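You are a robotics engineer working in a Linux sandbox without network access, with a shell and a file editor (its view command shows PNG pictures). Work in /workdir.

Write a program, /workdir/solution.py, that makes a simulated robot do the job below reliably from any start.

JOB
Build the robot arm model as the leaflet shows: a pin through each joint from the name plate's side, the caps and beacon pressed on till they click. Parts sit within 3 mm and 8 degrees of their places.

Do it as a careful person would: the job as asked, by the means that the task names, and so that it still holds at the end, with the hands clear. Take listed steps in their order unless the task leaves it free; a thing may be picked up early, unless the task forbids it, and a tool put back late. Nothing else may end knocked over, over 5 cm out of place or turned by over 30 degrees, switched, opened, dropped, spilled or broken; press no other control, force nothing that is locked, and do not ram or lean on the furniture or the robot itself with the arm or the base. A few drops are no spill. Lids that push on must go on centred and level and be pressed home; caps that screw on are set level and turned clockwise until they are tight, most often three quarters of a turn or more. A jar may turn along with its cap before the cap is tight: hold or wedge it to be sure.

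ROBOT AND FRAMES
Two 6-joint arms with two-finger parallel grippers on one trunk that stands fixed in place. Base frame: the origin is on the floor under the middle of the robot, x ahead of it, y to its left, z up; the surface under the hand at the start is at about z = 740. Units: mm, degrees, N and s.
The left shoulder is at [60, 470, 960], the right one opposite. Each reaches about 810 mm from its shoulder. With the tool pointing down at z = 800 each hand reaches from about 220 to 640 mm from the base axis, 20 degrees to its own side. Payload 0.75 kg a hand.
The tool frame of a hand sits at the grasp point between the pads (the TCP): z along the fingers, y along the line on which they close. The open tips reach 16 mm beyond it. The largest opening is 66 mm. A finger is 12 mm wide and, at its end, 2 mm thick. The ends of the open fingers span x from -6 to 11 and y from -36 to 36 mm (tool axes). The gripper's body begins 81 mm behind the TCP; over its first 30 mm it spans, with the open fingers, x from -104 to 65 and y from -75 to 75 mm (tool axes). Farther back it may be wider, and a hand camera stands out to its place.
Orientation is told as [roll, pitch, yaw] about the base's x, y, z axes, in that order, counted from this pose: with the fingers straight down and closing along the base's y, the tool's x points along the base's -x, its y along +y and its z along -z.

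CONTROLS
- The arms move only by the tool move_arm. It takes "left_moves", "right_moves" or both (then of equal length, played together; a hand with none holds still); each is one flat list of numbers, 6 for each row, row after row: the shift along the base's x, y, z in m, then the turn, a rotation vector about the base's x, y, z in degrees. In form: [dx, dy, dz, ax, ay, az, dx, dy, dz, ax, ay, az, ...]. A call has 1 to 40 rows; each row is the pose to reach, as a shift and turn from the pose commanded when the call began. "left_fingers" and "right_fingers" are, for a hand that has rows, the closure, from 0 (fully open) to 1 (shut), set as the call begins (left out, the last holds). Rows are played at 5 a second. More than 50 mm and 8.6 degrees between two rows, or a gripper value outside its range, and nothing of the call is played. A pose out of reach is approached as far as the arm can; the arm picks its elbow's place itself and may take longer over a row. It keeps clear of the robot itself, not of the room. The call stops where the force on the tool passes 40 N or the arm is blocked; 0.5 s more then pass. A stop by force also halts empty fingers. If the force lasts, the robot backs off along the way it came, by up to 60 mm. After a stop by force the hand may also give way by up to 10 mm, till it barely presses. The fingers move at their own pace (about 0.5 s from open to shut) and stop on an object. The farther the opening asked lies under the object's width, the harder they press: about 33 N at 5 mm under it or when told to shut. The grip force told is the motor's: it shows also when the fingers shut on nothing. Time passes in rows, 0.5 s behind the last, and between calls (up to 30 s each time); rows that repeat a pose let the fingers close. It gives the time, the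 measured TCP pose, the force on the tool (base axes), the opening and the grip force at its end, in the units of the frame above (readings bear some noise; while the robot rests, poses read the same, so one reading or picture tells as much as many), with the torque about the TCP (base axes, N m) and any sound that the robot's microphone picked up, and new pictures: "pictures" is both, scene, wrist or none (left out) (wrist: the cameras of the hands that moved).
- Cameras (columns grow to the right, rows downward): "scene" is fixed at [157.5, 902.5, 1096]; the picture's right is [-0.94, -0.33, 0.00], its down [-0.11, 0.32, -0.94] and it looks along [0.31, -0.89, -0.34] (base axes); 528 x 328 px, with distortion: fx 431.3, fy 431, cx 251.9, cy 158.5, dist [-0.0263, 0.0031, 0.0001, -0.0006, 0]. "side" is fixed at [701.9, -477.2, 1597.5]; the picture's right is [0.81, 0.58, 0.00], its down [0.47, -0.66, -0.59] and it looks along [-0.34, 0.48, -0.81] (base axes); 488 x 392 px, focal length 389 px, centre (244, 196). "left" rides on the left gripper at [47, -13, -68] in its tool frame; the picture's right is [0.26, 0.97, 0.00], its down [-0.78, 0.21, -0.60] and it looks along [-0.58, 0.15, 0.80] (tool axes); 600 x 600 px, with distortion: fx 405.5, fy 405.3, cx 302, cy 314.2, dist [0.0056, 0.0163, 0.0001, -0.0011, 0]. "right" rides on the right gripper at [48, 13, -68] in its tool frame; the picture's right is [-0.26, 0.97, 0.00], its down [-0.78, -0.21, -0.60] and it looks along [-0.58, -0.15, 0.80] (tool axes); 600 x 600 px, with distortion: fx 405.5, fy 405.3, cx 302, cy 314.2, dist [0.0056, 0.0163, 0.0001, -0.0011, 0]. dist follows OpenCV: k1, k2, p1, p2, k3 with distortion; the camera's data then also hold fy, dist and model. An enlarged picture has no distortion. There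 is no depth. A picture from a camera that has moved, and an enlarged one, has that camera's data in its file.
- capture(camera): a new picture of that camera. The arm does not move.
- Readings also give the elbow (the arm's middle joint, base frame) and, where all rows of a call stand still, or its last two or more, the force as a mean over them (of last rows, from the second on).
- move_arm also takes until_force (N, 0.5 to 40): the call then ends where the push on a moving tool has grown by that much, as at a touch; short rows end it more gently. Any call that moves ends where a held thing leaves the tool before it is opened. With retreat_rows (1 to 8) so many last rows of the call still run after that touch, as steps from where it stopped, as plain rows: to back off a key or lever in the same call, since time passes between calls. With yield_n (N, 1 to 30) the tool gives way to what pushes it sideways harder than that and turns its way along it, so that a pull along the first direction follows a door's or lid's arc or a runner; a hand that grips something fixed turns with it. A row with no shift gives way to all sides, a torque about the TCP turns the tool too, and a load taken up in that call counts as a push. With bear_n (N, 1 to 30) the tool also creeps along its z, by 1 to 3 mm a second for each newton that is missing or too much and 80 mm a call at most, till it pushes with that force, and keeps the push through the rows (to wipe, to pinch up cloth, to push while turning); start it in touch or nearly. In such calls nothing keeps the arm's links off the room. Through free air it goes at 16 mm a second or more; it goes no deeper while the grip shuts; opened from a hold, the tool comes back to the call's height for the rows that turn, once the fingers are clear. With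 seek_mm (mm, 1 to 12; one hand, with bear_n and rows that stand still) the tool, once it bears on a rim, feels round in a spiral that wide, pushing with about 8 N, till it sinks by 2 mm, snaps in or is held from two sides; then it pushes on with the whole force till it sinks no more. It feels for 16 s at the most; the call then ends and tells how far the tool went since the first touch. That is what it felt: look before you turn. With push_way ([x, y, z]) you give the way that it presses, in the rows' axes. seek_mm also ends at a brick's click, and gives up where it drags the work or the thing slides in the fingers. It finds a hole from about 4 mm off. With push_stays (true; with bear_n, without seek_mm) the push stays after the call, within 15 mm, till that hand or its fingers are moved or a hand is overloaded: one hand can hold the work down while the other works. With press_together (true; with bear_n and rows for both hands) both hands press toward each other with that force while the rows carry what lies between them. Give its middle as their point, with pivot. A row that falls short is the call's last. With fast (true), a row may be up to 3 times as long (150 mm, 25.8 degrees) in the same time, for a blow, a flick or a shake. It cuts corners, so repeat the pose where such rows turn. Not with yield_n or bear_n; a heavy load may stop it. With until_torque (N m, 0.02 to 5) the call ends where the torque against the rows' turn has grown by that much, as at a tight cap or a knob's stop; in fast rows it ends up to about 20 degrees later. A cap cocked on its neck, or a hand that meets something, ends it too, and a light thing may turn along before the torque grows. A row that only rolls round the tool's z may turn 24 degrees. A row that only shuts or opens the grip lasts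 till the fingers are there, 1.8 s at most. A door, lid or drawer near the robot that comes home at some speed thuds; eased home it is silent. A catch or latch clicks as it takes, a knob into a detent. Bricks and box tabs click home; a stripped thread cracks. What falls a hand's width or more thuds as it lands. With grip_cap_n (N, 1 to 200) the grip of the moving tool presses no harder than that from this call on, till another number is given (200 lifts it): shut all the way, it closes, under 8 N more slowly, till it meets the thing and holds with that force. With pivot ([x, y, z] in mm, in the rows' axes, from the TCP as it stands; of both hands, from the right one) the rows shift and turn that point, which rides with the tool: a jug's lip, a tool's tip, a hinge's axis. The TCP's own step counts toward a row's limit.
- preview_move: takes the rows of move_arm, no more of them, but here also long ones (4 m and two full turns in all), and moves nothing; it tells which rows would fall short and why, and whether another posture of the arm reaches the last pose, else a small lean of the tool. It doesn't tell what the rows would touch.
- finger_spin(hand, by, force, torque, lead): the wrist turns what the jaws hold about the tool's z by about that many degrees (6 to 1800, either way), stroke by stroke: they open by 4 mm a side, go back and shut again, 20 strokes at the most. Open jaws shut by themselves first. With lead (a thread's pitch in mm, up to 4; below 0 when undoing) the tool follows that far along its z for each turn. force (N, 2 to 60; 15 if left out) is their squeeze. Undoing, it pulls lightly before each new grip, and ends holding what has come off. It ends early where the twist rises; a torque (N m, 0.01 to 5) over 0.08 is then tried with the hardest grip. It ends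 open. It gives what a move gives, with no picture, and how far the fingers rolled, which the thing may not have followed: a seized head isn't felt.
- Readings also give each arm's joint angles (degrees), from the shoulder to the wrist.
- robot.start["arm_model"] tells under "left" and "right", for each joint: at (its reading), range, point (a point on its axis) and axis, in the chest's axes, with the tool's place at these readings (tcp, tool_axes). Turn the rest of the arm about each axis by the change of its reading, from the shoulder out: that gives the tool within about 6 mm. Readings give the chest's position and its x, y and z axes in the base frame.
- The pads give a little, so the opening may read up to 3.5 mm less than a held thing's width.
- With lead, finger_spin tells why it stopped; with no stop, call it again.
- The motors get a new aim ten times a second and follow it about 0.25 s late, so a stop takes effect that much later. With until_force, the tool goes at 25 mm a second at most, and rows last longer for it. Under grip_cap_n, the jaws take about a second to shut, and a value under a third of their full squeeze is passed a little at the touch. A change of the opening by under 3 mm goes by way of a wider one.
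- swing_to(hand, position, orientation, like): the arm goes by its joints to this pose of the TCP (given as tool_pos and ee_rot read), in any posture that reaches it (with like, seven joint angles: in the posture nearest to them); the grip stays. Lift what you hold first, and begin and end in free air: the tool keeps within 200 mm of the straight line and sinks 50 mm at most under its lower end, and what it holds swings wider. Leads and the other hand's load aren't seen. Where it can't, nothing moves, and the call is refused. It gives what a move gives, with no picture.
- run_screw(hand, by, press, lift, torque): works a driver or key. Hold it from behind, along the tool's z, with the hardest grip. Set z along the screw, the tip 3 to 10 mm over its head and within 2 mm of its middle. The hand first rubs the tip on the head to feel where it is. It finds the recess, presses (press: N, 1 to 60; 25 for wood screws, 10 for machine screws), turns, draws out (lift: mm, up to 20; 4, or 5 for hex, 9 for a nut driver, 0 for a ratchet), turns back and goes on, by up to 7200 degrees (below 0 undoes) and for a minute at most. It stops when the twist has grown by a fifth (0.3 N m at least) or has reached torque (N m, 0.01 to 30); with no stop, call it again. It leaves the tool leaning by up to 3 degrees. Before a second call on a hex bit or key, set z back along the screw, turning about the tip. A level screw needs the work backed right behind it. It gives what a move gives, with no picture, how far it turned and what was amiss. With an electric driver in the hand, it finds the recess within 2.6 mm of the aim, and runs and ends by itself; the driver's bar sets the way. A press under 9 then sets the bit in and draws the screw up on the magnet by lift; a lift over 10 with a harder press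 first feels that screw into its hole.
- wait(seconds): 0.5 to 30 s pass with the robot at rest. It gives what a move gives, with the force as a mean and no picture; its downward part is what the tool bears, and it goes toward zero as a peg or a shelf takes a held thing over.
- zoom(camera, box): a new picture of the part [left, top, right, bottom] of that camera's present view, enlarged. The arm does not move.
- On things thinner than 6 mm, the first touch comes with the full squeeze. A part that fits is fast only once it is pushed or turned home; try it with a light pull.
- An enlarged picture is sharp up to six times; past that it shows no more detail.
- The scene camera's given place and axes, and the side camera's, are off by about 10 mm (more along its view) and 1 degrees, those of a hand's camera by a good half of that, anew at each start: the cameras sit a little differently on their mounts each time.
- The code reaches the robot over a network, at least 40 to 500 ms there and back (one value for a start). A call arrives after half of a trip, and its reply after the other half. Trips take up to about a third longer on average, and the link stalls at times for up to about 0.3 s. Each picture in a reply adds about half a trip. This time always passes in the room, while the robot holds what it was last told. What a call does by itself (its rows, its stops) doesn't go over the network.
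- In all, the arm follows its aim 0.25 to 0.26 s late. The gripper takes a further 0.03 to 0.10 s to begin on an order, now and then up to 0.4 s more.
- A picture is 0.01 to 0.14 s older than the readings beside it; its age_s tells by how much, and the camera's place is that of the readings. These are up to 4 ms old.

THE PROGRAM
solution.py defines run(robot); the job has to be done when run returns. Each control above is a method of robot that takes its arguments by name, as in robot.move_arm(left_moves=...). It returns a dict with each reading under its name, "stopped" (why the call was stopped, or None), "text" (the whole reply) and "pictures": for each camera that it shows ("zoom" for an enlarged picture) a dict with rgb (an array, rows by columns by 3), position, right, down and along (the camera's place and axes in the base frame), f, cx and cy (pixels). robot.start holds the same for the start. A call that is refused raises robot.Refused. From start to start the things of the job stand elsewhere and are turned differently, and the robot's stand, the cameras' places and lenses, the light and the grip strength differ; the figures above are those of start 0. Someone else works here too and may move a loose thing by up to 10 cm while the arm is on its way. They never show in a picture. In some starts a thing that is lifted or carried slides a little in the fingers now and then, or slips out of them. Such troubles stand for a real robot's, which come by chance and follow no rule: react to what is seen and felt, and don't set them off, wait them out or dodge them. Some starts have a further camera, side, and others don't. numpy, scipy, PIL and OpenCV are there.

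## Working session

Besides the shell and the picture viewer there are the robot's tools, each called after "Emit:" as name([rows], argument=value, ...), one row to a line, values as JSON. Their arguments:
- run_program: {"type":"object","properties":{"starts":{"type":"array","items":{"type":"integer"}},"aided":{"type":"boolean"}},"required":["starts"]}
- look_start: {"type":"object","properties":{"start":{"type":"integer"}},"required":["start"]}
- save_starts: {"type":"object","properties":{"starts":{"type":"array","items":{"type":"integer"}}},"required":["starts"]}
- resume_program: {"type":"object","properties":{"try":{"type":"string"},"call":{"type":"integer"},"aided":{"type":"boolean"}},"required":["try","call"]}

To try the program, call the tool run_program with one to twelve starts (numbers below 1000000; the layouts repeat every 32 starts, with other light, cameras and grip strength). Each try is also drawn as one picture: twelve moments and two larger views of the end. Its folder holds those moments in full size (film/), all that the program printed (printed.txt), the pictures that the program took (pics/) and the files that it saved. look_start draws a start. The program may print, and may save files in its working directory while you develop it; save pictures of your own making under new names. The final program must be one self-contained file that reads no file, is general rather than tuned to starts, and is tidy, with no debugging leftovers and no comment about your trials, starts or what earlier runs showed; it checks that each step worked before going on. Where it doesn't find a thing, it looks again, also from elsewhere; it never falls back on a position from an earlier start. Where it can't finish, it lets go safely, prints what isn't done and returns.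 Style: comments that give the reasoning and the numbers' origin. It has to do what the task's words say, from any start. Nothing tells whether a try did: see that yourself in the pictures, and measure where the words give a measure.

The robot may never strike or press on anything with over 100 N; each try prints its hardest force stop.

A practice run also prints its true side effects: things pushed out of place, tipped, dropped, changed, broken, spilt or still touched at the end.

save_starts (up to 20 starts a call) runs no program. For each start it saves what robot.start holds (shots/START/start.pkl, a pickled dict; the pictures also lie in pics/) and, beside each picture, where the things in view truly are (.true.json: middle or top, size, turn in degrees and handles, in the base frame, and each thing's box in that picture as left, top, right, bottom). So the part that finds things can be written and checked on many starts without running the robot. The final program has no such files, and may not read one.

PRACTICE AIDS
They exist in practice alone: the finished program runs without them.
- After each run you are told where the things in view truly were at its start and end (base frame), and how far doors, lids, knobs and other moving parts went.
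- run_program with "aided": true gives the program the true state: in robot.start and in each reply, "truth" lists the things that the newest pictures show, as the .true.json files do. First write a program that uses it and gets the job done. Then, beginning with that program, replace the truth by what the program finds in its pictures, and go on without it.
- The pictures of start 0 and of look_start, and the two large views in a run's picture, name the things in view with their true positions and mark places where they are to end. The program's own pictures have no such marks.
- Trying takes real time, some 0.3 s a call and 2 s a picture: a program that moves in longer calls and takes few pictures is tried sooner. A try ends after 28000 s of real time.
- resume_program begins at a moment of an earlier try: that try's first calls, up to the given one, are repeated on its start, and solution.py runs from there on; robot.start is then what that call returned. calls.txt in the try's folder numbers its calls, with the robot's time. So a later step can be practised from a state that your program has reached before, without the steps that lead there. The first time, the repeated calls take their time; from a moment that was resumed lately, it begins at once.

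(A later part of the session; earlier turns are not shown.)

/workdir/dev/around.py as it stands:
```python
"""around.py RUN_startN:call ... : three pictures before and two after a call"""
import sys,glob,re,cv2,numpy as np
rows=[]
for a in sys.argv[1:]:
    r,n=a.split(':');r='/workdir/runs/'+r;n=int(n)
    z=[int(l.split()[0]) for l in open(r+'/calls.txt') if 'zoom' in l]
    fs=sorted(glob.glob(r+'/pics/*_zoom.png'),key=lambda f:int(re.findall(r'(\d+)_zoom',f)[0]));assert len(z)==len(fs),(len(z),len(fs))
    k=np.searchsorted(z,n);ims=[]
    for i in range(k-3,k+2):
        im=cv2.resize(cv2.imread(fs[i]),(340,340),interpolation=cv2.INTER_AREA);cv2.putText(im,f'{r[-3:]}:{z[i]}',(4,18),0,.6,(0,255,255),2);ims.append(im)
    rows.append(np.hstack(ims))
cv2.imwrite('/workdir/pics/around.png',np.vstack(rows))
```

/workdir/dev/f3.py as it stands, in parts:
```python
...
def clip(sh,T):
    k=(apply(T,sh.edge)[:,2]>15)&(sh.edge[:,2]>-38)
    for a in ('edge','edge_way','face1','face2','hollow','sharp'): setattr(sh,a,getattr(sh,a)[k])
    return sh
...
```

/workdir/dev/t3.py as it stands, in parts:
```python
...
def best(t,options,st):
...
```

Emit:
run_program(starts=[262,263,264,265,266,267,268,269,270,271])

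```text
start 262: the program ran to its end; ended at 1467 s after 699 calls; force stops 0; side effects: none; picture: runs/053_start262/film.png
truly, at the start (base frame, mm): model base middle [372.0, -72.0, 760.0], turned 30.0 degrees; pale green base ring middle [687.0, 157.0, 745.0], turned 115.0 degrees; green shoulder middle [632.0, 50.0, 769.0], turned -131.0 degrees; model motor middle [569.0, -253.0, 754.0], turned 160.0 degrees; cream upper arm middle [393.0, 203.0, 753.0], turned 161.0 degrees; green forearm middle [452.0, 340.0, 765.0], turned 84.0 degrees; steel counterweight middle [743.0, -374.0, 747.0], turned -97.0 degrees; cream gripper head middle [607.0, 230.0, 753.0], turned -68.0 degrees; orange finger middle [444.0, 106.0, 774.0], turned -101.0 degrees; orange finger middle [496.0, 96.0, 774.0], turned -101.0 degrees; black joint pin middle [345.0, -325.0, 757.0], turned -57.0 degrees; black joint pin middle [371.0, -366.0, 757.0], turned -57.0 degrees; black joint pin middle [398.0, -406.0, 757.0], turned -57.0 degrees; yellow cube middle [559.0, -164.0, 751.0], turned 168.0 degrees; green name plate middle [448.0, -437.0, 761.0], turned 33.0 degrees; blue pin cap middle [392.0, -294.0, 757.0], turned -57.0 degrees
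truly, at the end (base frame, mm): model base middle [377.0, -33.0, 760.0], turned -102.0 degrees; pale green base ring middle [392.0, -1.0, 759.0], turned -137.0 degrees; green shoulder middle [394.0, 13.0, 793.0], turned -101.0 degrees; model motor middle [399.0, 39.0, 795.0], turned 124.0 degrees; cream upper arm middle [393.0, 8.0, 850.0], turned -101.0 degrees; green forearm middle [391.0, -8.0, 895.0], turned -101.0 degrees; steel counterweight middle [402.0, 52.0, 921.0], turned -44.0 degrees; cream gripper head middle [375.0, -92.0, 889.0], turned -101.0 degrees; orange finger middle [374.0, -99.0, 882.0], turned -101.0 degrees; orange finger middle [370.0, -121.0, 880.0], turned -101.0 degrees; black joint pin middle [378.0, -69.0, 887.0], turned -101.0 degrees; black joint pin middle [394.0, 17.0, 896.0], turned -101.0 degrees; black joint pin middle [390.0, -1.0, 803.0], turned -101.0 degrees; yellow cube middle [369.0, -108.0, 765.0], turned -102.0 degrees; green name plate middle [334.0, -52.0, 769.0], turned 78.0 degrees; blue pin cap middle [398.0, -73.0, 887.0], turned -101.0 degrees
The model is built.

start 263: the program ran to its end; ended at 1492 s after 738 calls; force stops 0; side effects: none; picture: runs/053_start263/film.png
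truly, at the start (base frame, mm): model base middle [505.0, -45.0, 760.0], turned -92.0 degrees; pale green base ring middle [643.0, 236.0, 745.0], turned -105.0 degrees; green shoulder middle [641.0, 101.0, 769.0], turned 139.0 degrees; model motor middle [414.0, -40.0, 754.0], turned 156.0 degrees; cream upper arm middle [496.0, 108.0, 751.0], turned -104.0 degrees; green forearm middle [652.0, 339.0, 761.0], turned 15.0 degrees; steel counterweight middle [647.0, -122.0, 747.0], turned 152.0 degrees; cream gripper head middle [327.0, 85.0, 753.0], turned -150.0 degrees; orange finger middle [478.0, 147.0, 774.0], turned -89.0 degrees; orange finger middle [531.0, 148.0, 774.0], turned -89.0 degrees; black joint pin middle [525.0, -215.0, 757.0], turned -83.0 degrees; black joint pin middle [531.0, -263.0, 757.0], turned -83.0 degrees; black joint pin middle [536.0, -311.0, 757.0], turned -83.0 degrees; yellow cube middle [270.0, -261.0, 751.0], turned -85.0 degrees; green name plate middle [567.0, -362.0, 761.0], turned 7.0 degrees; blue pin cap middle [582.0, -209.0, 757.0], turned -83.0 degrees
truly, at the end (base frame, mm): model base middle [382.0, -34.0, 760.0], turned -101.0 degrees; pale green base ring middle [397.0, -1.0, 759.0], turned 158.0 degrees; green shoulder middle [399.0, 13.0, 793.0], turned -100.0 degrees; model motor middle [404.0, 39.0, 795.0], turned 21.0 degrees; cream upper arm middle [398.0, 8.0, 850.0], turned -100.0 degrees; green forearm middle [396.0, -8.0, 895.0], turned -100.0 degrees; steel counterweight middle [406.0, 51.0, 921.0], turned -144.0 degrees; cream gripper head middle [381.0, -93.0, 889.0], turned -100.0 degrees; orange finger middle [380.0, -99.0, 882.0], turned -101.0 degrees; orange finger middle [376.0, -120.0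, 880.0], turned 80.0 degrees; black joint pin middle [384.0, -70.0, 887.0], turned -100.0 degrees; black joint pin middle [399.0, 17.0, 896.0], turned -100.0 degrees; black joint pin middle [395.0, -1.0, 803.0], turned -100.0 degrees; yellow cube middle [375.0, -108.0, 765.0], turned -11.0 degrees; green name plate middle [339.0, -53.0, 769.0], turned 79.0 degrees; blue pin cap middle [404.0, -73.0, 887.0], turned -100.0 degrees
The model is built.

start 264: the program ran to its end; ended at 1643 s after 788 calls; force stops 0; side effects: none; picture: runs/053_start264/film.png
truly, at the start (base frame, mm): model base middle [521.0, -8.0, 760.0], turned 177.0 degrees; pale green base ring middle [325.0, 355.0, 745.0], turned 35.0 degrees; green shoulder middle [324.0, 81.0, 769.0], turned 90.0 degrees; model motor middle [509.0, -335.0, 754.0], turned -33.0 degrees; cream upper arm middle [282.0, 226.0, 747.0], turned -172.0 degrees; green forearm middle [704.0, 288.0, 761.0], turned 63.0 degrees; steel counterweight middle [559.0, -209.0, 747.0], turned -119.0 degrees; cream gripper head middle [649.0, 172.0, 753.0], turned 94.0 degrees; orange finger middle [483.0, 152.0, 774.0], turned -89.0 degrees; orange finger middle [536.0, 152.0, 774.0], turned -89.0 degrees; black joint pin middle [306.0, -251.0, 757.0], turned -61.0 degrees; black joint pin middle [329.0, -293.0, 757.0], turned -61.0 degrees; black joint pin middle [352.0, -335.0, 757.0], turned -61.0 degrees; yellow cube middle [539.0, -414.0, 751.0], turned 122.0 degrees; green name plate middle [400.0, -370.0, 761.0], turned 29.0 degrees; blue pin cap middle [355.0, -224.0, 757.0], turned -61.0 degrees
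truly, at the end (base frame, mm): model base middle [389.0, -24.0, 760.0], turned -105.0 degrees; pale green base ring middle [407.0, 8.0, 759.0], turned 85.0 degrees; green shoulder middle [410.0, 21.0, 793.0], turned -105.0 degrees; model motor middle [417.0, 47.0, 795.0], turned 119.0 degrees; cream upper arm middle [409.0, 16.0, 850.0], turned -105.0 degrees; green forearm middle [405.0, 1.0, 895.0], turned -105.0 degrees; steel counterweight middle [420.0, 59.0, 921.0], turned -160.0 degrees; cream gripper head middle [383.0, -82.0, 889.0], turned -105.0 degrees; orange finger middle [382.0, -89.0, 882.0], turned -104.0 degrees; orange finger middle [376.0, -110.0, 880.0], turned 76.0 degrees; black joint pin middle [388.0, -60.0, 887.0], turned -105.0 degrees; black joint pin middle [410.0, 25.0, 896.0], turned -105.0 degrees; black joint pin middle [405.0, 8.0, 803.0], turned -105.0 degrees; yellow cube middle [378.0, -98.0, 765.0], turned 75.0 degrees; green name plate middle [346.0, -39.0, 769.0], turned 75.0 degrees; blue pin cap middle [408.0, -65.0, 887.0], turned -105.0 degrees
The model is built.

start 265: the program ran to its end; ended at 1490 s after 722 calls; force stops 0; side effects: none; picture: runs/053_start265/film.png
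truly, at the start (base frame, mm): model base middle [550.0, -22.0, 760.0], turned 126.0 degrees; pale green base ring middle [625.0, 280.0, 745.0], turned -90.0 degrees; green shoulder middle [353.0, 42.0, 769.0], turned 70.0 degrees; model motor middle [384.0, -78.0, 754.0], turned 40.0 degrees; cream upper arm middle [368.0, 185.0, 750.0], turned 141.0 degrees; green forearm middle [728.0, 289.0, 761.0], turned -56.0 degrees; steel counterweight middle [412.0, -127.0, 747.0], turned 121.0 degrees; cream gripper head middle [565.0, 336.0, 755.0], turned -133.0 degrees; orange finger middle [485.0, 138.0, 774.0], turned -90.0 degrees; orange finger middle [538.0, 138.0, 774.0], turned -90.0 degrees; black joint pin middle [450.0, -213.0, 757.0], turned -90.0 degrees; black joint pin middle [450.0, -261.0, 757.0], turned -90.0 degrees; black joint pin middle [450.0, -309.0, 757.0], turned -90.0 degrees; yellow cube middle [318.0, -376.0, 751.0], turned 76.0 degrees; green name plate middle [475.0, -363.0, 761.0], turned 0.0 degrees; blue pin cap middle [507.0, -213.0, 757.0], turned -90.0 degrees
truly, at the end (base frame, mm): model base middle [369.0, -18.0, 760.0], turned -107.0 degrees; pale green base ring middle [387.0, 14.0, 759.0], turned -154.0 degrees; green shoulder middle [390.0, 27.0, 793.0], turned -106.0 degrees; model motor middle [398.0, 53.0, 795.0], turned -4.0 degrees; cream upper arm middle [389.0, 22.0, 850.0], turned 74.0 degrees; green forearm middle [385.0, 7.0, 895.0], turned -106.0 degrees; steel counterweight middle [401.0, 64.0, 921.0], turned 104.0 degrees; cream gripper head middle [361.0, -76.0, 889.0], turned -106.0 degrees; orange finger middle [359.0, -82.0, 882.0], turned -106.0 degrees; orange finger middle [353.0, -104.0, 880.0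], turned -106.0 degrees; black joint pin middle [367.0, -53.0, 887.0], turned -106.0 degrees; black joint pin middle [390.0, 31.0, 896.0], turned -106.0 degrees; black joint pin middle [385.0, 14.0, 803.0], turned -106.0 degrees; yellow cube middle [355.0, -91.0, 765.0], turned 163.0 degrees; green name plate middle [325.0, -32.0, 769.0], turned 73.0 degrees; blue pin cap middle [386.0, -59.0, 887.0], turned -106.0 degrees
The model is built.

start 266: the program ran to its end; ended at 1742 s after 693 calls; force stops 0; side effects: none; picture: runs/053_start266/film.png
truly, at the start (base frame, mm): model base middle [419.0, -38.0, 760.0], turned 158.0 degrees; pale green base ring middle [365.0, 279.0, 745.0], turned -59.0 degrees; green shoulder middle [655.0, 96.0, 769.0], turned 78.0 degrees; model motor middle [584.0, -18.0, 754.0], turned -13.0 degrees; cream upper arm middle [457.0, 127.0, 753.0], turned 20.0 degrees; green forearm middle [666.0, 355.0, 761.0], turned 99.0 degrees; steel counterweight middle [704.0, -301.0, 747.0], turned 162.0 degrees; cream gripper head middle [656.0, 235.0, 753.0], turned -16.0 degrees; orange finger middle [514.0, 148.0, 774.0], turned -90.0 degrees; orange finger middle [567.0, 148.0, 774.0], turned -90.0 degrees; black joint pin middle [546.0, -208.0, 757.0], turned -117.0 degrees; black joint pin middle [524.0, -251.0, 757.0], turned -117.0 degrees; black joint pin middle [502.0, -294.0, 757.0], turned -117.0 degrees; yellow cube middle [341.0, -234.0, 751.0], turned -61.0 degrees; green name plate middle [499.0, -353.0, 761.0], turned -27.0 degrees; blue pin cap middle [596.0, -234.0, 757.0], turned -117.0 degrees
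truly, at the end (base frame, mm): model base middle [371.0, -15.0, 760.0], turned -102.0 degrees; pale green base ring middle [386.0, 16.0, 759.0], turned 114.0 degrees; green shoulder middle [389.0, 31.0, 793.0], turned -101.0 degrees; model motor middle [394.0, 58.0, 795.0], turned 26.0 degrees; cream upper arm middle [388.0, 26.0, 850.0], turned 79.0 degrees; green forearm middle [385.0, 10.0, 895.0], turned -101.0 degrees; steel counterweight middle [397.0, 69.0, 921.0], turned -114.0 degrees; cream gripper head middle [369.0, -74.0, 889.0], turned -101.0 degrees; orange finger middle [368.0, -80.0, 882.0], turned -101.0 degrees; orange finger middle [363.0, -102.0, 880.0], turned -101.0 degrees; black joint pin middle [372.0, -51.0, 887.0], turned -101.0 degrees; black joint pin middle [389.0, 34.0, 896.0], turned -101.0 degrees; black joint pin middle [385.0, 17.0, 803.0], turned -101.0 degrees; yellow cube middle [362.0, -90.0, 765.0], turned 78.0 degrees; green name plate middle [328.0, -34.0, 769.0], turned -103.0 degrees; blue pin cap middle [392.0, -55.0, 887.0], turned -101.0 degrees
The model is built.

start 267: the program ran to its end; ended at 1316 s after 652 calls; force stops 0; side effects: none; picture: runs/053_start267/film.png
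truly, at the start (base frame, mm): model base middle [564.0, -16.0, 760.0], turned 141.0 degrees; pale green base ring middle [677.0, 308.0, 745.0], turned -93.0 degrees; green shoulder middle [615.0, 187.0, 769.0], turned -88.0 degrees; model motor middle [649.0, -247.0, 754.0], turned 28.0 degrees; cream upper arm middle [606.0, 413.0, 747.0], turned 90.0 degrees; green forearm middle [306.0, 170.0, 761.0], turned -106.0 degrees; steel counterweight middle [572.0, -316.0, 747.0], turned 177.0 degrees; cream gripper head middle [483.0, 221.0, 759.0], turned 61.0 degrees; orange finger middle [485.0, 138.0, 774.0], turned -90.0 degrees; orange finger middle [538.0, 138.0, 774.0], turned -90.0 degrees; black joint pin middle [363.0, -191.0, 757.0], turned -74.0 degrees; black joint pin middle [376.0, -237.0, 757.0], turned -74.0 degrees; black joint pin middle [389.0, -283.0, 757.0], turned -74.0 degrees; yellow cube middle [600.0, -213.0, 751.0], turned 127.0 degrees; green name plate middle [427.0, -329.0, 761.0], turned 16.0 degrees; blue pin cap middle [417.0, -176.0, 757.0], turned -74.0 degrees
truly, at the end (base frame, mm): model base middle [373.0, -11.0, 760.0], turned -107.0 degrees; pale green base ring middle [391.0, 20.0, 759.0], turned -58.0 degrees; green shoulder middle [395.0, 34.0, 793.0], turned -106.0 degrees; model motor middle [402.0, 59.0, 795.0], turned 63.0 degrees; cream upper arm middle [393.0, 28.0, 850.0], turned 74.0 degrees; green forearm middle [389.0, 14.0, 895.0], turned -106.0 degrees; steel counterweight middle [405.0, 71.0, 921.0], turned 153.0 degrees; cream gripper head middle [365.0, -69.0, 889.0], turned -106.0 degrees; orange finger middle [364.0, -76.0, 882.0], turned -106.0 degrees; orange finger middle [358.0, -97.0, 880.0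], turned -106.0 degrees; black joint pin middle [371.0, -47.0, 887.0], turned -106.0 degrees; black joint pin middle [395.0, 37.0, 896.0], turned -106.0 degrees; black joint pin middle [389.0, 20.0, 803.0], turned -106.0 degrees; yellow cube middle [358.0, -84.0, 765.0], turned 72.0 degrees; green name plate middle [328.0, -25.0, 769.0], turned 73.0 degrees; blue pin cap middle [390.0, -53.0, 887.0], turned -106.0 degrees
The model is built.

start 268: the program ran to its end; ended at 1385 s after 693 calls; force stops 0; side effects: none; picture: runs/053_start268/film.png
truly, at the start (base frame, mm): model base middle [492.0, -111.0, 760.0], turned -144.0 degrees; pale green base ring middle [536.0, 378.0, 745.0], turned 100.0 degrees; green shoulder middle [357.0, 180.0, 769.0], turned -51.0 degrees; model motor middle [335.0, -339.0, 754.0], turned 99.0 degrees; cream upper arm middle [327.0, 51.0, 747.0], turned -86.0 degrees; green forearm middle [428.0, 292.0, 753.0], turned 87.0 degrees; steel counterweight middle [703.0, -460.0, 747.0], turned -172.0 degrees; cream gripper head middle [665.0, 241.0, 753.0], turned -51.0 degrees; orange finger middle [499.0, 40.0, 774.0], turned -92.0 degrees; orange finger middle [552.0, 38.0, 774.0], turned -92.0 degrees; black joint pin middle [448.0, -292.0, 757.0], turned -90.0 degrees; black joint pin middle [448.0, -340.0, 757.0], turned -90.0 degrees; black joint pin middle [447.0, -388.0, 757.0], turned -90.0 degrees; yellow cube middle [587.0, -308.0, 751.0], turned 19.0 degrees; green name plate middle [472.0, -442.0, 761.0], turned 0.0 degrees; blue pin cap middle [504.0, -292.0, 757.0], turned -90.0 degrees
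truly, at the end (base frame, mm): model base middle [364.0, -11.0, 760.0], turned -97.0 degrees; pale green base ring middle [375.0, 23.0, 759.0], turned -51.0 degrees; green shoulder middle [377.0, 37.0, 793.0], turned -96.0 degrees; model motor middle [380.0, 63.0, 795.0], turned 84.0 degrees; cream upper arm middle [377.0, 31.0, 850.0], turned -96.0 degrees; green forearm middle [376.0, 16.0, 895.0], turned -96.0 degrees; steel counterweight middle [381.0, 75.0, 921.0], turned -112.0 degrees; cream gripper head middle [368.0, -70.0, 889.0], turned -96.0 degrees; orange finger middle [367.0, -76.0, 882.0], turned -96.0 degrees; orange finger middle [365.0, -99.0, 880.0], turned -95.0 degrees; black joint pin middle [369.0, -47.0, 887.0], turned -95.0 degrees; black joint pin middle [377.0, 40.0, 896.0], turned -96.0 degrees; black joint pin middle [374.0, 23.0, 803.0], turned -96.0 degrees; yellow cube middle [363.0, -86.0, 765.0], turned -96.0 degrees; green name plate middle [323.0, -34.0, 769.0], turned 83.0 degrees; blue pin cap middle [389.0, -49.0, 887.0], turned -95.0 degrees
The model is built.

start 269: the program ran to its end; ended at 1385 s after 680 calls; force stops 0; side effects: none; picture: runs/053_start269/film.png
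truly, at the start (base frame, mm): model base middle [422.0, -54.0, 760.0], turned 163.0 degrees; pale green base ring middle [601.0, 62.0, 745.0], turned -94.0 degrees; green shoulder middle [588.0, 155.0, 769.0], turned -108.0 degrees; model motor middle [563.0, -199.0, 754.0], turned -43.0 degrees; cream upper arm middle [377.0, 329.0, 753.0], turned 104.0 degrees; green forearm middle [464.0, 384.0, 763.0], turned -99.0 degrees; steel counterweight middle [373.0, -201.0, 747.0], turned 150.0 degrees; cream gripper head middle [626.0, 357.0, 753.0], turned 96.0 degrees; orange finger middle [444.0, 131.0, 774.0], turned -84.0 degrees; orange finger middle [497.0, 137.0, 774.0], turned -84.0 degrees; black joint pin middle [427.0, -305.0, 757.0], turned -100.0 degrees; black joint pin middle [419.0, -353.0, 757.0], turned -100.0 degrees; black joint pin middle [410.0, -400.0, 757.0], turned -100.0 degrees; yellow cube middle [568.0, -92.0, 751.0], turned -38.0 degrees; green name plate middle [424.0, -457.0, 761.0], turned -10.0 degrees; blue pin cap middle [483.0, -316.0, 757.0], turned -100.0 degrees
truly, at the end (base frame, mm): model base middle [366.0, -29.0, 760.0], turned -103.0 degrees; pale green base ring middle [382.0, 3.0, 759.0], turned -62.0 degrees; green shoulder middle [384.0, 17.0, 793.0], turned -101.0 degrees; model motor middle [390.0, 44.0, 795.0], turned 108.0 degrees; cream upper arm middle [383.0, 12.0, 850.0], turned -101.0 degrees; green forearm middle [381.0, -3.0, 895.0], turned -101.0 degrees; steel counterweight middle [392.0, 56.0, 921.0], turned -96.0 degrees; cream gripper head middle [364.0, -88.0, 889.0], turned -101.0 degrees; orange finger middle [362.0, -94.0, 882.0], turned -101.0 degrees; orange finger middle [359.0, -116.0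, 880.0], turned -101.0 degrees; black joint pin middle [368.0, -65.0, 887.0], turned -101.0 degrees; black joint pin middle [384.0, 21.0, 896.0], turned -101.0 degrees; black joint pin middle [380.0, 4.0, 803.0], turned -101.0 degrees; yellow cube middle [358.0, -103.0, 765.0], turned 77.0 degrees; green name plate middle [323.0, -47.0, 769.0], turned 78.0 degrees; blue pin cap middle [388.0, -69.0, 887.0], turned -101.0 degrees
The model is built.

start 270: the program ran to its end; ended at 1761 s after 740 calls; force stops 0; side effects: none; picture: runs/053_start270/film.png
truly, at the start (base frame, mm): model base middle [477.0, -50.0, 760.0], turned -76.0 degrees; pale green base ring middle [644.0, 260.0, 745.0], turned 156.0 degrees; green shoulder middle [608.0, 3.0, 769.0], turned -1.0 degrees; model motor middle [329.0, -95.0, 754.0], turned 96.0 degrees; cream upper arm middle [724.0, 348.0, 747.0], turned 78.0 degrees; green forearm middle [395.0, 243.0, 764.0], turned 159.0 degrees; steel counterweight middle [648.0, -222.0, 747.0], turned -167.0 degrees; cream gripper head middle [642.0, 184.0, 753.0], turned 95.0 degrees; orange finger middle [443.0, 117.0, 774.0], turned -93.0 degrees; orange finger middle [496.0, 114.0, 774.0], turned -93.0 degrees; black joint pin middle [467.0, -226.0, 757.0], turned -93.0 degrees; black joint pin middle [464.0, -274.0, 757.0], turned -93.0 degrees; black joint pin middle [461.0, -322.0, 757.0], turned -93.0 degrees; yellow cube middle [295.0, -258.0, 751.0], turned 164.0 degrees; green name plate middle [482.0, -377.0, 761.0], turned -3.0 degrees; blue pin cap middle [523.0, -229.0, 757.0], turned -93.0 degrees
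truly, at the end (base frame, mm): model base middle [378.0, -32.0, 760.0], turned -100.0 degrees; pale green base ring middle [392.0, 1.0, 759.0], turned 101.0 degrees; green shoulder middle [394.0, 15.0, 793.0], turned -99.0 degrees; model motor middle [398.0, 41.0, 795.0], turned -123.0 degrees; cream upper arm middle [394.0, 10.0, 850.0], turned -99.0 degrees; green forearm middle [391.0, -6.0, 895.0], turned -99.0 degrees; steel counterweight middle [401.0, 54.0, 921.0], turned -85.0 degrees; cream gripper head middle [378.0, -91.0, 889.0], turned -99.0 degrees; orange finger middle [377.0, -98.0, 882.0], turned -99.0 degrees; orange finger middle [374.0, -119.0, 880.0], turned 82.0 degrees; black joint pin middle [381.0, -68.0, 887.0], turned -99.0 degrees; black joint pin middle [394.0, 19.0, 896.0], turned -99.0 degrees; black joint pin middle [391.0, 1.0, 803.0], turned -99.0 degrees; yellow cube middle [374.0, -107.0, 765.0], turned 170.0 degrees; green name plate middle [336.0, -53.0, 769.0], turned 80.0 degrees; blue pin cap middle [401.0, -71.0, 887.0], turned -99.0 degrees
The model is built.

start 271: the program ran to its end; ended at 1768 s after 738 calls; force stops 0; side effects: none; picture: runs/053_start271/film.png
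truly, at the start (base frame, mm): model base middle [391.0, -22.0, 760.0], turned 126.0 degrees; pale green base ring middle [582.0, 100.0, 745.0], turned -151.0 degrees; green shoulder middle [725.0, 321.0, 769.0], turned -162.0 degrees; model motor middle [590.0, -325.0, 754.0], turned 34.0 degrees; cream upper arm middle [302.0, 338.0, 747.0], turned -135.0 degrees; green forearm middle [635.0, 86.0, 753.0], turned 69.0 degrees; steel counterweight middle [362.0, -255.0, 747.0], turned 24.0 degrees; cream gripper head middle [372.0, 330.0, 764.0], turned 21.0 degrees; orange finger middle [405.0, 156.0, 774.0], turned -105.0 degrees; orange finger middle [456.0, 142.0, 774.0], turned -105.0 degrees; black joint pin middle [446.0, -213.0, 757.0], turned -92.0 degrees; black joint pin middle [444.0, -261.0, 757.0], turned -92.0 degrees; black joint pin middle [443.0, -309.0, 757.0], turned -92.0 degrees; yellow cube middle [566.0, -9.0, 751.0], turned -15.0 degrees; green name plate middle [466.0, -364.0, 761.0], turned -2.0 degrees; blue pin cap middle [502.0, -215.0, 757.0], turned -92.0 degrees
truly, at the end (base frame, mm): model base middle [370.0, -19.0, 760.0], turned -102.0 degrees; pale green base ring middle [385.0, 14.0, 759.0], turned 67.0 degrees; green shoulder middle [387.0, 28.0, 793.0], turned -100.0 degrees; model motor middle [392.0, 54.0, 795.0], turned -169.0 degrees; cream upper arm middle [386.0, 23.0, 850.0], turned -100.0 degrees; green forearm middle [384.0, 7.0, 895.0], turned -100.0 degrees; steel counterweight middle [394.0, 67.0, 921.0], turned 10.0 degrees; cream gripper head middle [369.0, -78.0, 889.0], turned -100.0 degrees; orange finger middle [368.0, -84.0, 882.0], turned -100.0 degrees; orange finger middle [364.0, -106.0,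 880.0], turned -100.0 degrees; black joint pin middle [372.0, -55.0, 887.0], turned -100.0 degrees; black joint pin middle [387.0, 32.0, 896.0], turned -100.0 degrees; black joint pin middle [383.0, 14.0, 803.0], turned -100.0 degrees; yellow cube middle [363.0, -92.0, 765.0], turned -11.0 degrees; green name plate middle [327.0, -38.0, 769.0], turned -101.0 degrees; blue pin cap middle [392.0, -58.0, 887.0], turned -100.0 degrees
The model is built.
```

```bash
cd /workdir && cat > dev/ends2.py <<'EOF'
import sys,glob,re,cv2,numpy as np
runs=sorted(sum((glob.glob(f'/workdir/runs/{a}_*') for a in sys.argv[1:]),[]));T=[]
for r in runs:
    fs=sorted(glob.glob(r+'/pics/*_zoom.png'),key=lambda f:int(re.findall(r'(\d+)_zoom',f)[0]))[-6:];best=None
    for f in fs:
        im=cv2.imread(f);h,s,v=cv2.split(cv2.cvtColor(cv2.GaussianBlur(im,(5,5),0),cv2.COLOR_BGR2HSV))
        def blobs(m):
            st=cv2.connectedComponentsWithStats(m.astype('u1'))[2][1:];return st[st[:,4]>250]
        B=blobs((abs(h-110.)<10)&(s>160)&(v>50));R=blobs(((h<4)|(h>174))&(s>170)&(v>110))
        if not len(B) or not len(R): continue
        sc=(min(len(B),3),R[:,4].max()+B[:,4].min())
        if best is None or sc>best[0]: best=sc,im,np.vstack([B,R[[R[:,4].argmax()]]])
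    sc,im,S=best;lo=S[:,:2].min(0);hi=(S[:,:2]+S[:,2:4]).max(0);n=min(int((hi-lo).max()+40),len(im));c=np.clip((lo+hi)//2-n//2,0,len(im)-n)
    t=cv2.resize(im[c[1]:c[1]+n,c[0]:c[0]+n],(330,330),interpolation=cv2.INTER_AREA);cv2.putText(t,r[-3:],(4,18),0,.6,(0,255,255),2);T.append(t)
cv2.imwrite('/workdir/pics/ends_b.png',np.vstack([np.hstack(T[k:k+5]) for k in range(0,len(T),5)]))
EOF
python dev/ends2.py 052 053; for d in runs/052_* runs/053_*; do echo -n "${d##*/}: $(grep wait $d/calls.txt | head -n -1 | awk '{printf "%s ",$1}'); "; done
```

```text
052_start252: 369 ; 052_start253: 216 404 ; 052_start254: ; 052_start255: 85 181 ; 052_start256: ; 052_start257: 199 214 ; 052_start258: 150 ; 052_start259: ; 052_start260: ; 052_start261: ; 053_start262: 83 ; 053_start263: 58 ; 053_start264: 43 369 443 481 ; 053_start265: ; 053_start266: ; 053_start267: ; 053_start268: ; 053_start269: 151 ; 053_start270: ; 053_start271: ; 
```

View /workdir/pics/ends_b.png

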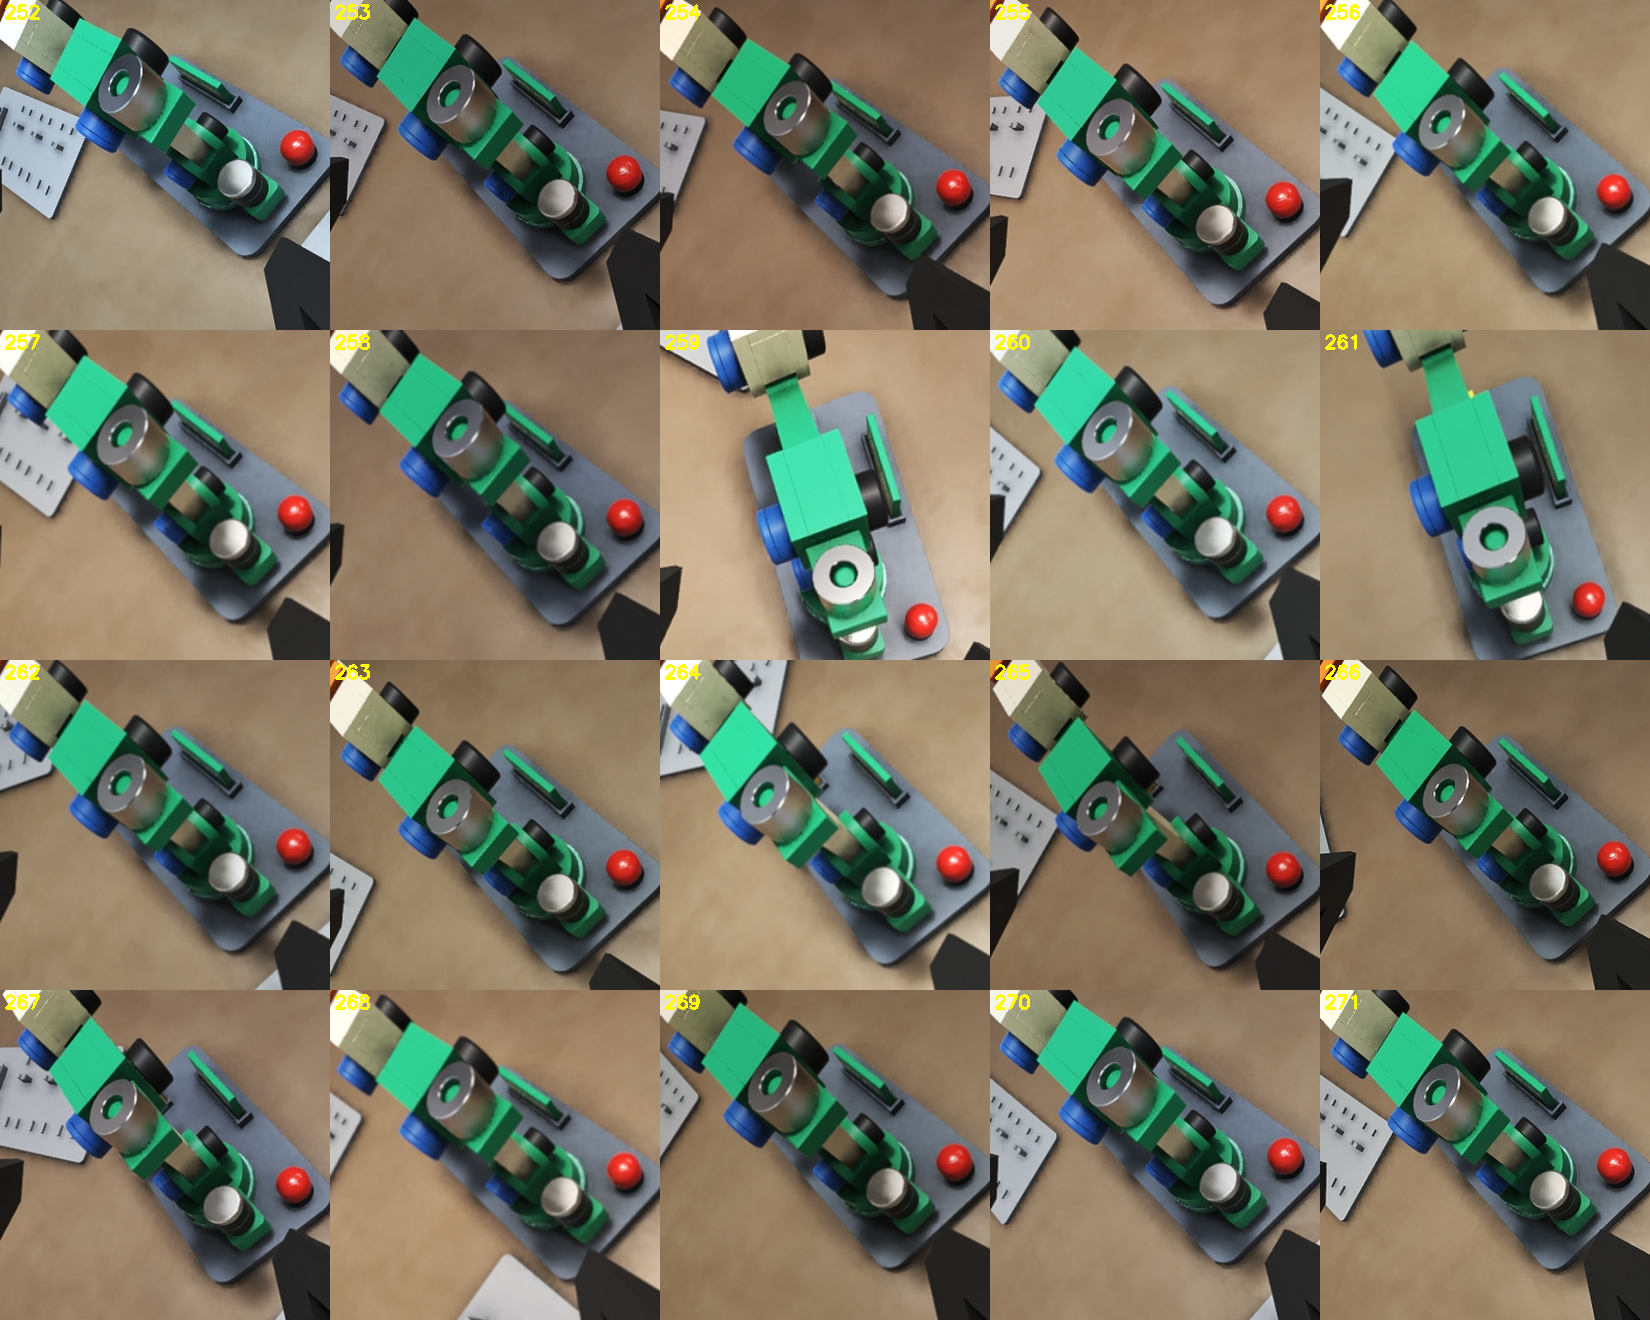

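```bash
cd /workdir && sed -e 's/range(k-3,k+2)/range(k-2,k+1)/; s/(340,340)/(280,280)/' -e "s#np.vstack(rows))#np.vstack([np.hstack((rows+[0*rows[0]])[k:k+2]) for k in range(0,len(rows),2)]))#" dev/around.py > dev/around2.py && python dev/around2.py 052_start252:369 052_start253:216 052_start253:404 052_start255:85 052_start255:181 052_start257:199 052_start257:214 052_start258:150 && cp pics/around.png pics/around_a.png && python dev/around2.py 053_start262:83 053_start263:58 053_start264:43 053_start264:369 053_start264:443 053_start264:481 053_start269:151 && cp pics/around.png pics/around_b.png
```

```text
(no output)
```

View /workdir/pics/around_a.png

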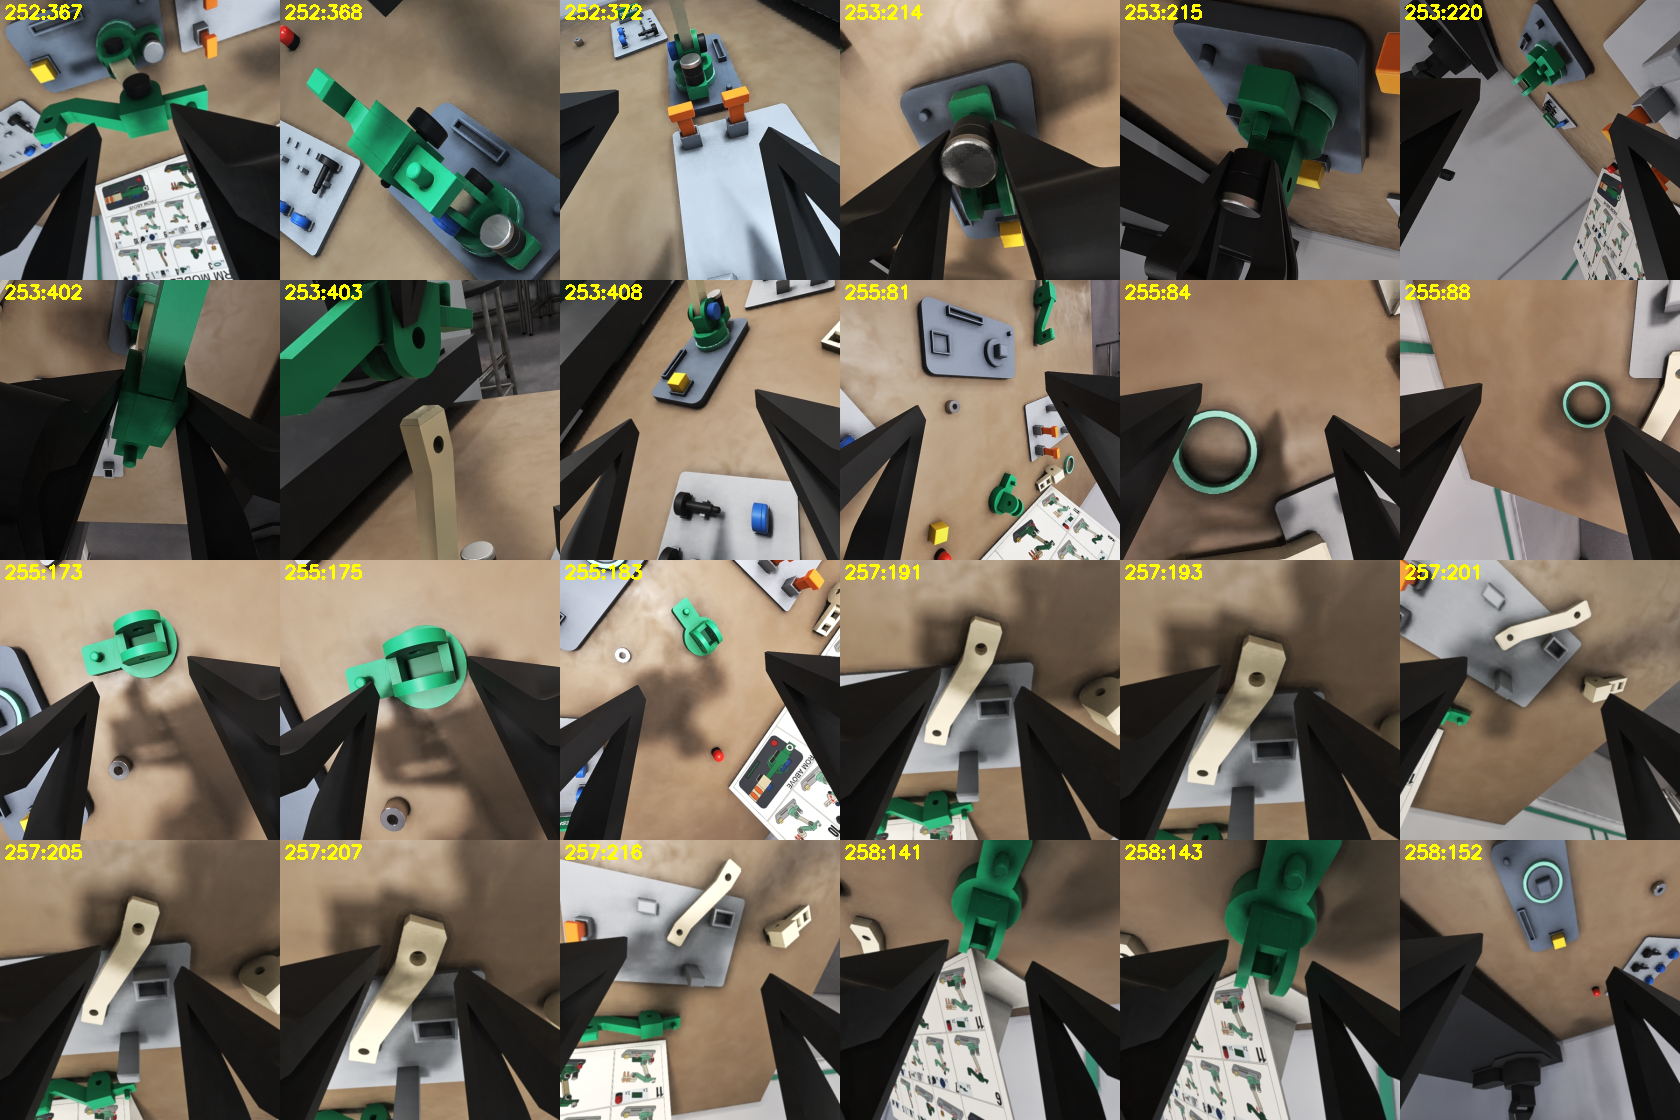

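View /workdir/pics/around_b.png

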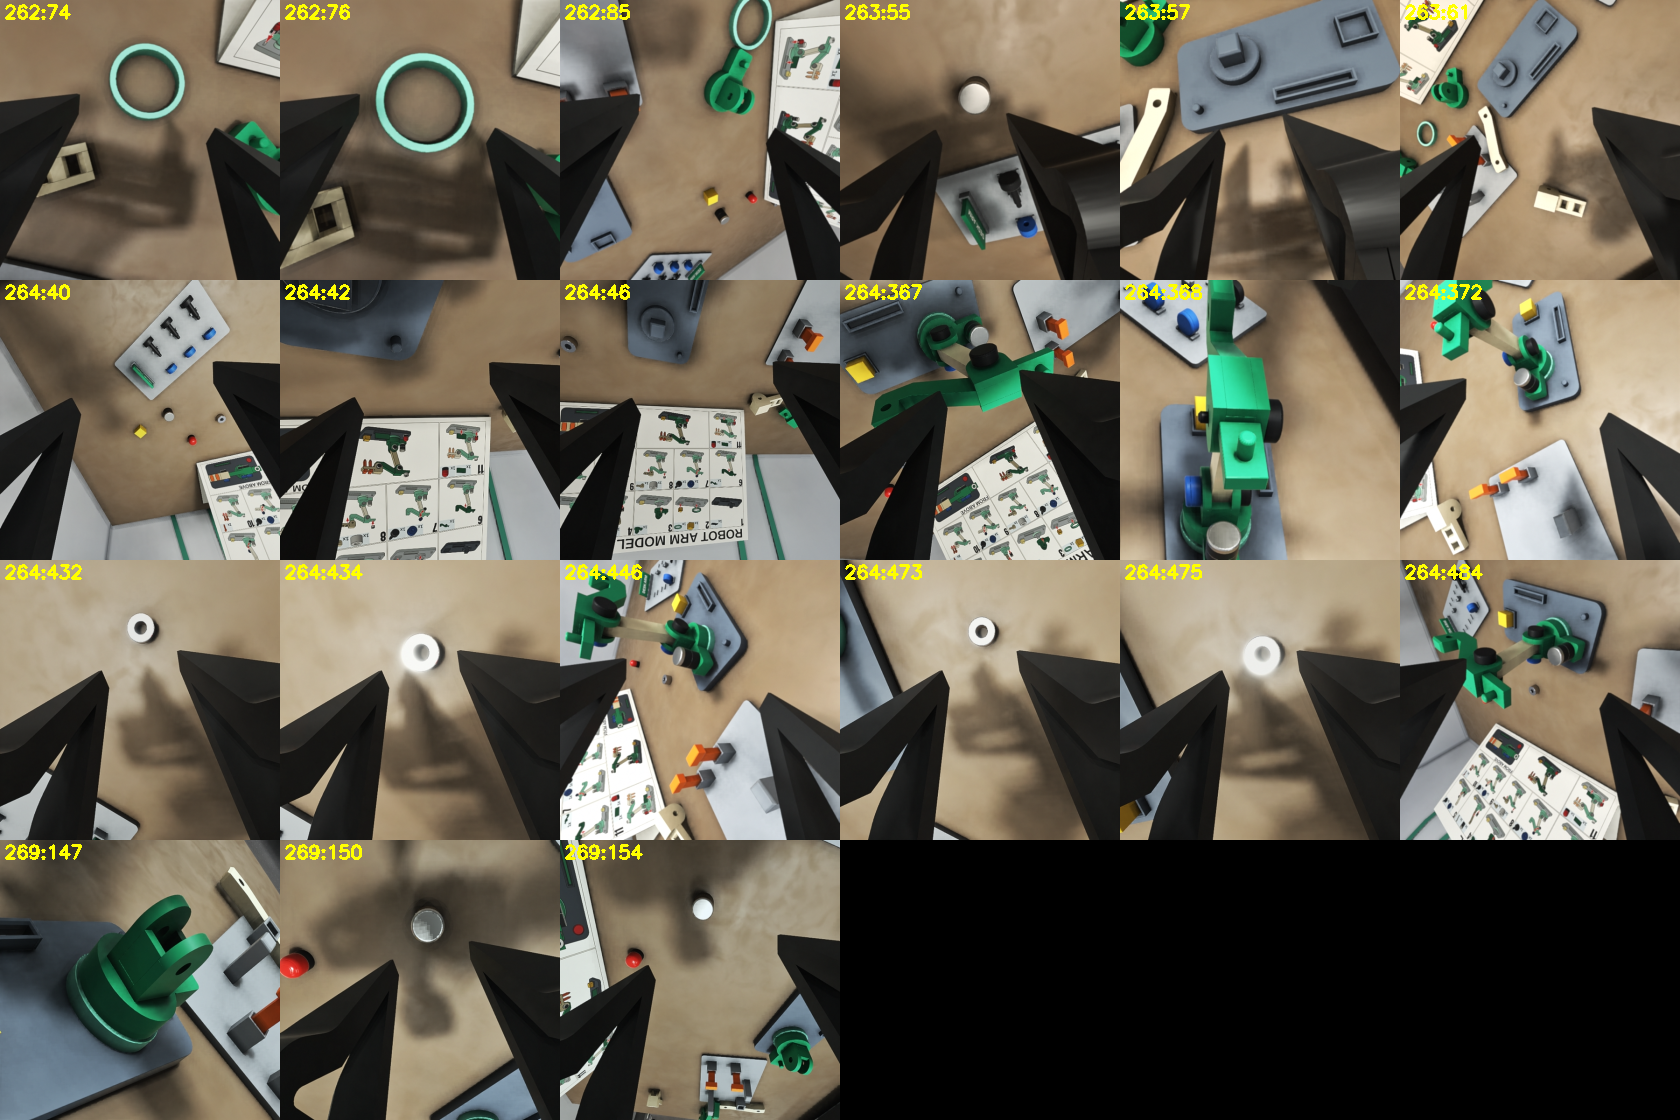

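```bash
cd /workdir && sed -e 's/range(k-3,k+2)/range(k+1,k+7)/; s/(340,340)/(250,250)/' dev/around.py > dev/around3.py && python dev/around3.py 052_start258:150 052_start253:216 052_start253:404; md5sum solution.py runs/05[123]_*/solution.py | cut -c1-32 | sort | uniq -c; grep -c "DEV\|open(\|truth" solution.py
```

```text
     33 8a073cd75d66f013cca0a8ae67c4c180
0
```

View /workdir/pics/around.png

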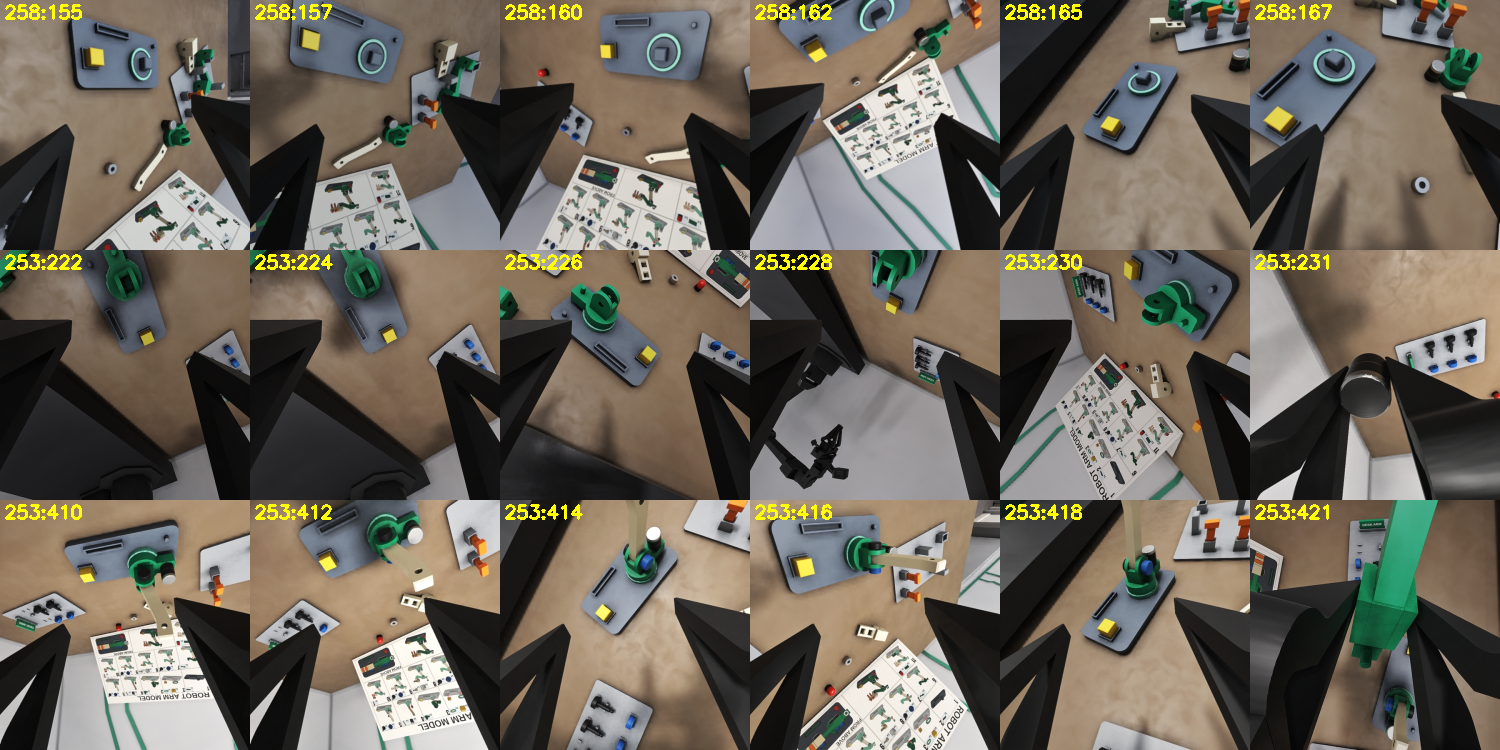

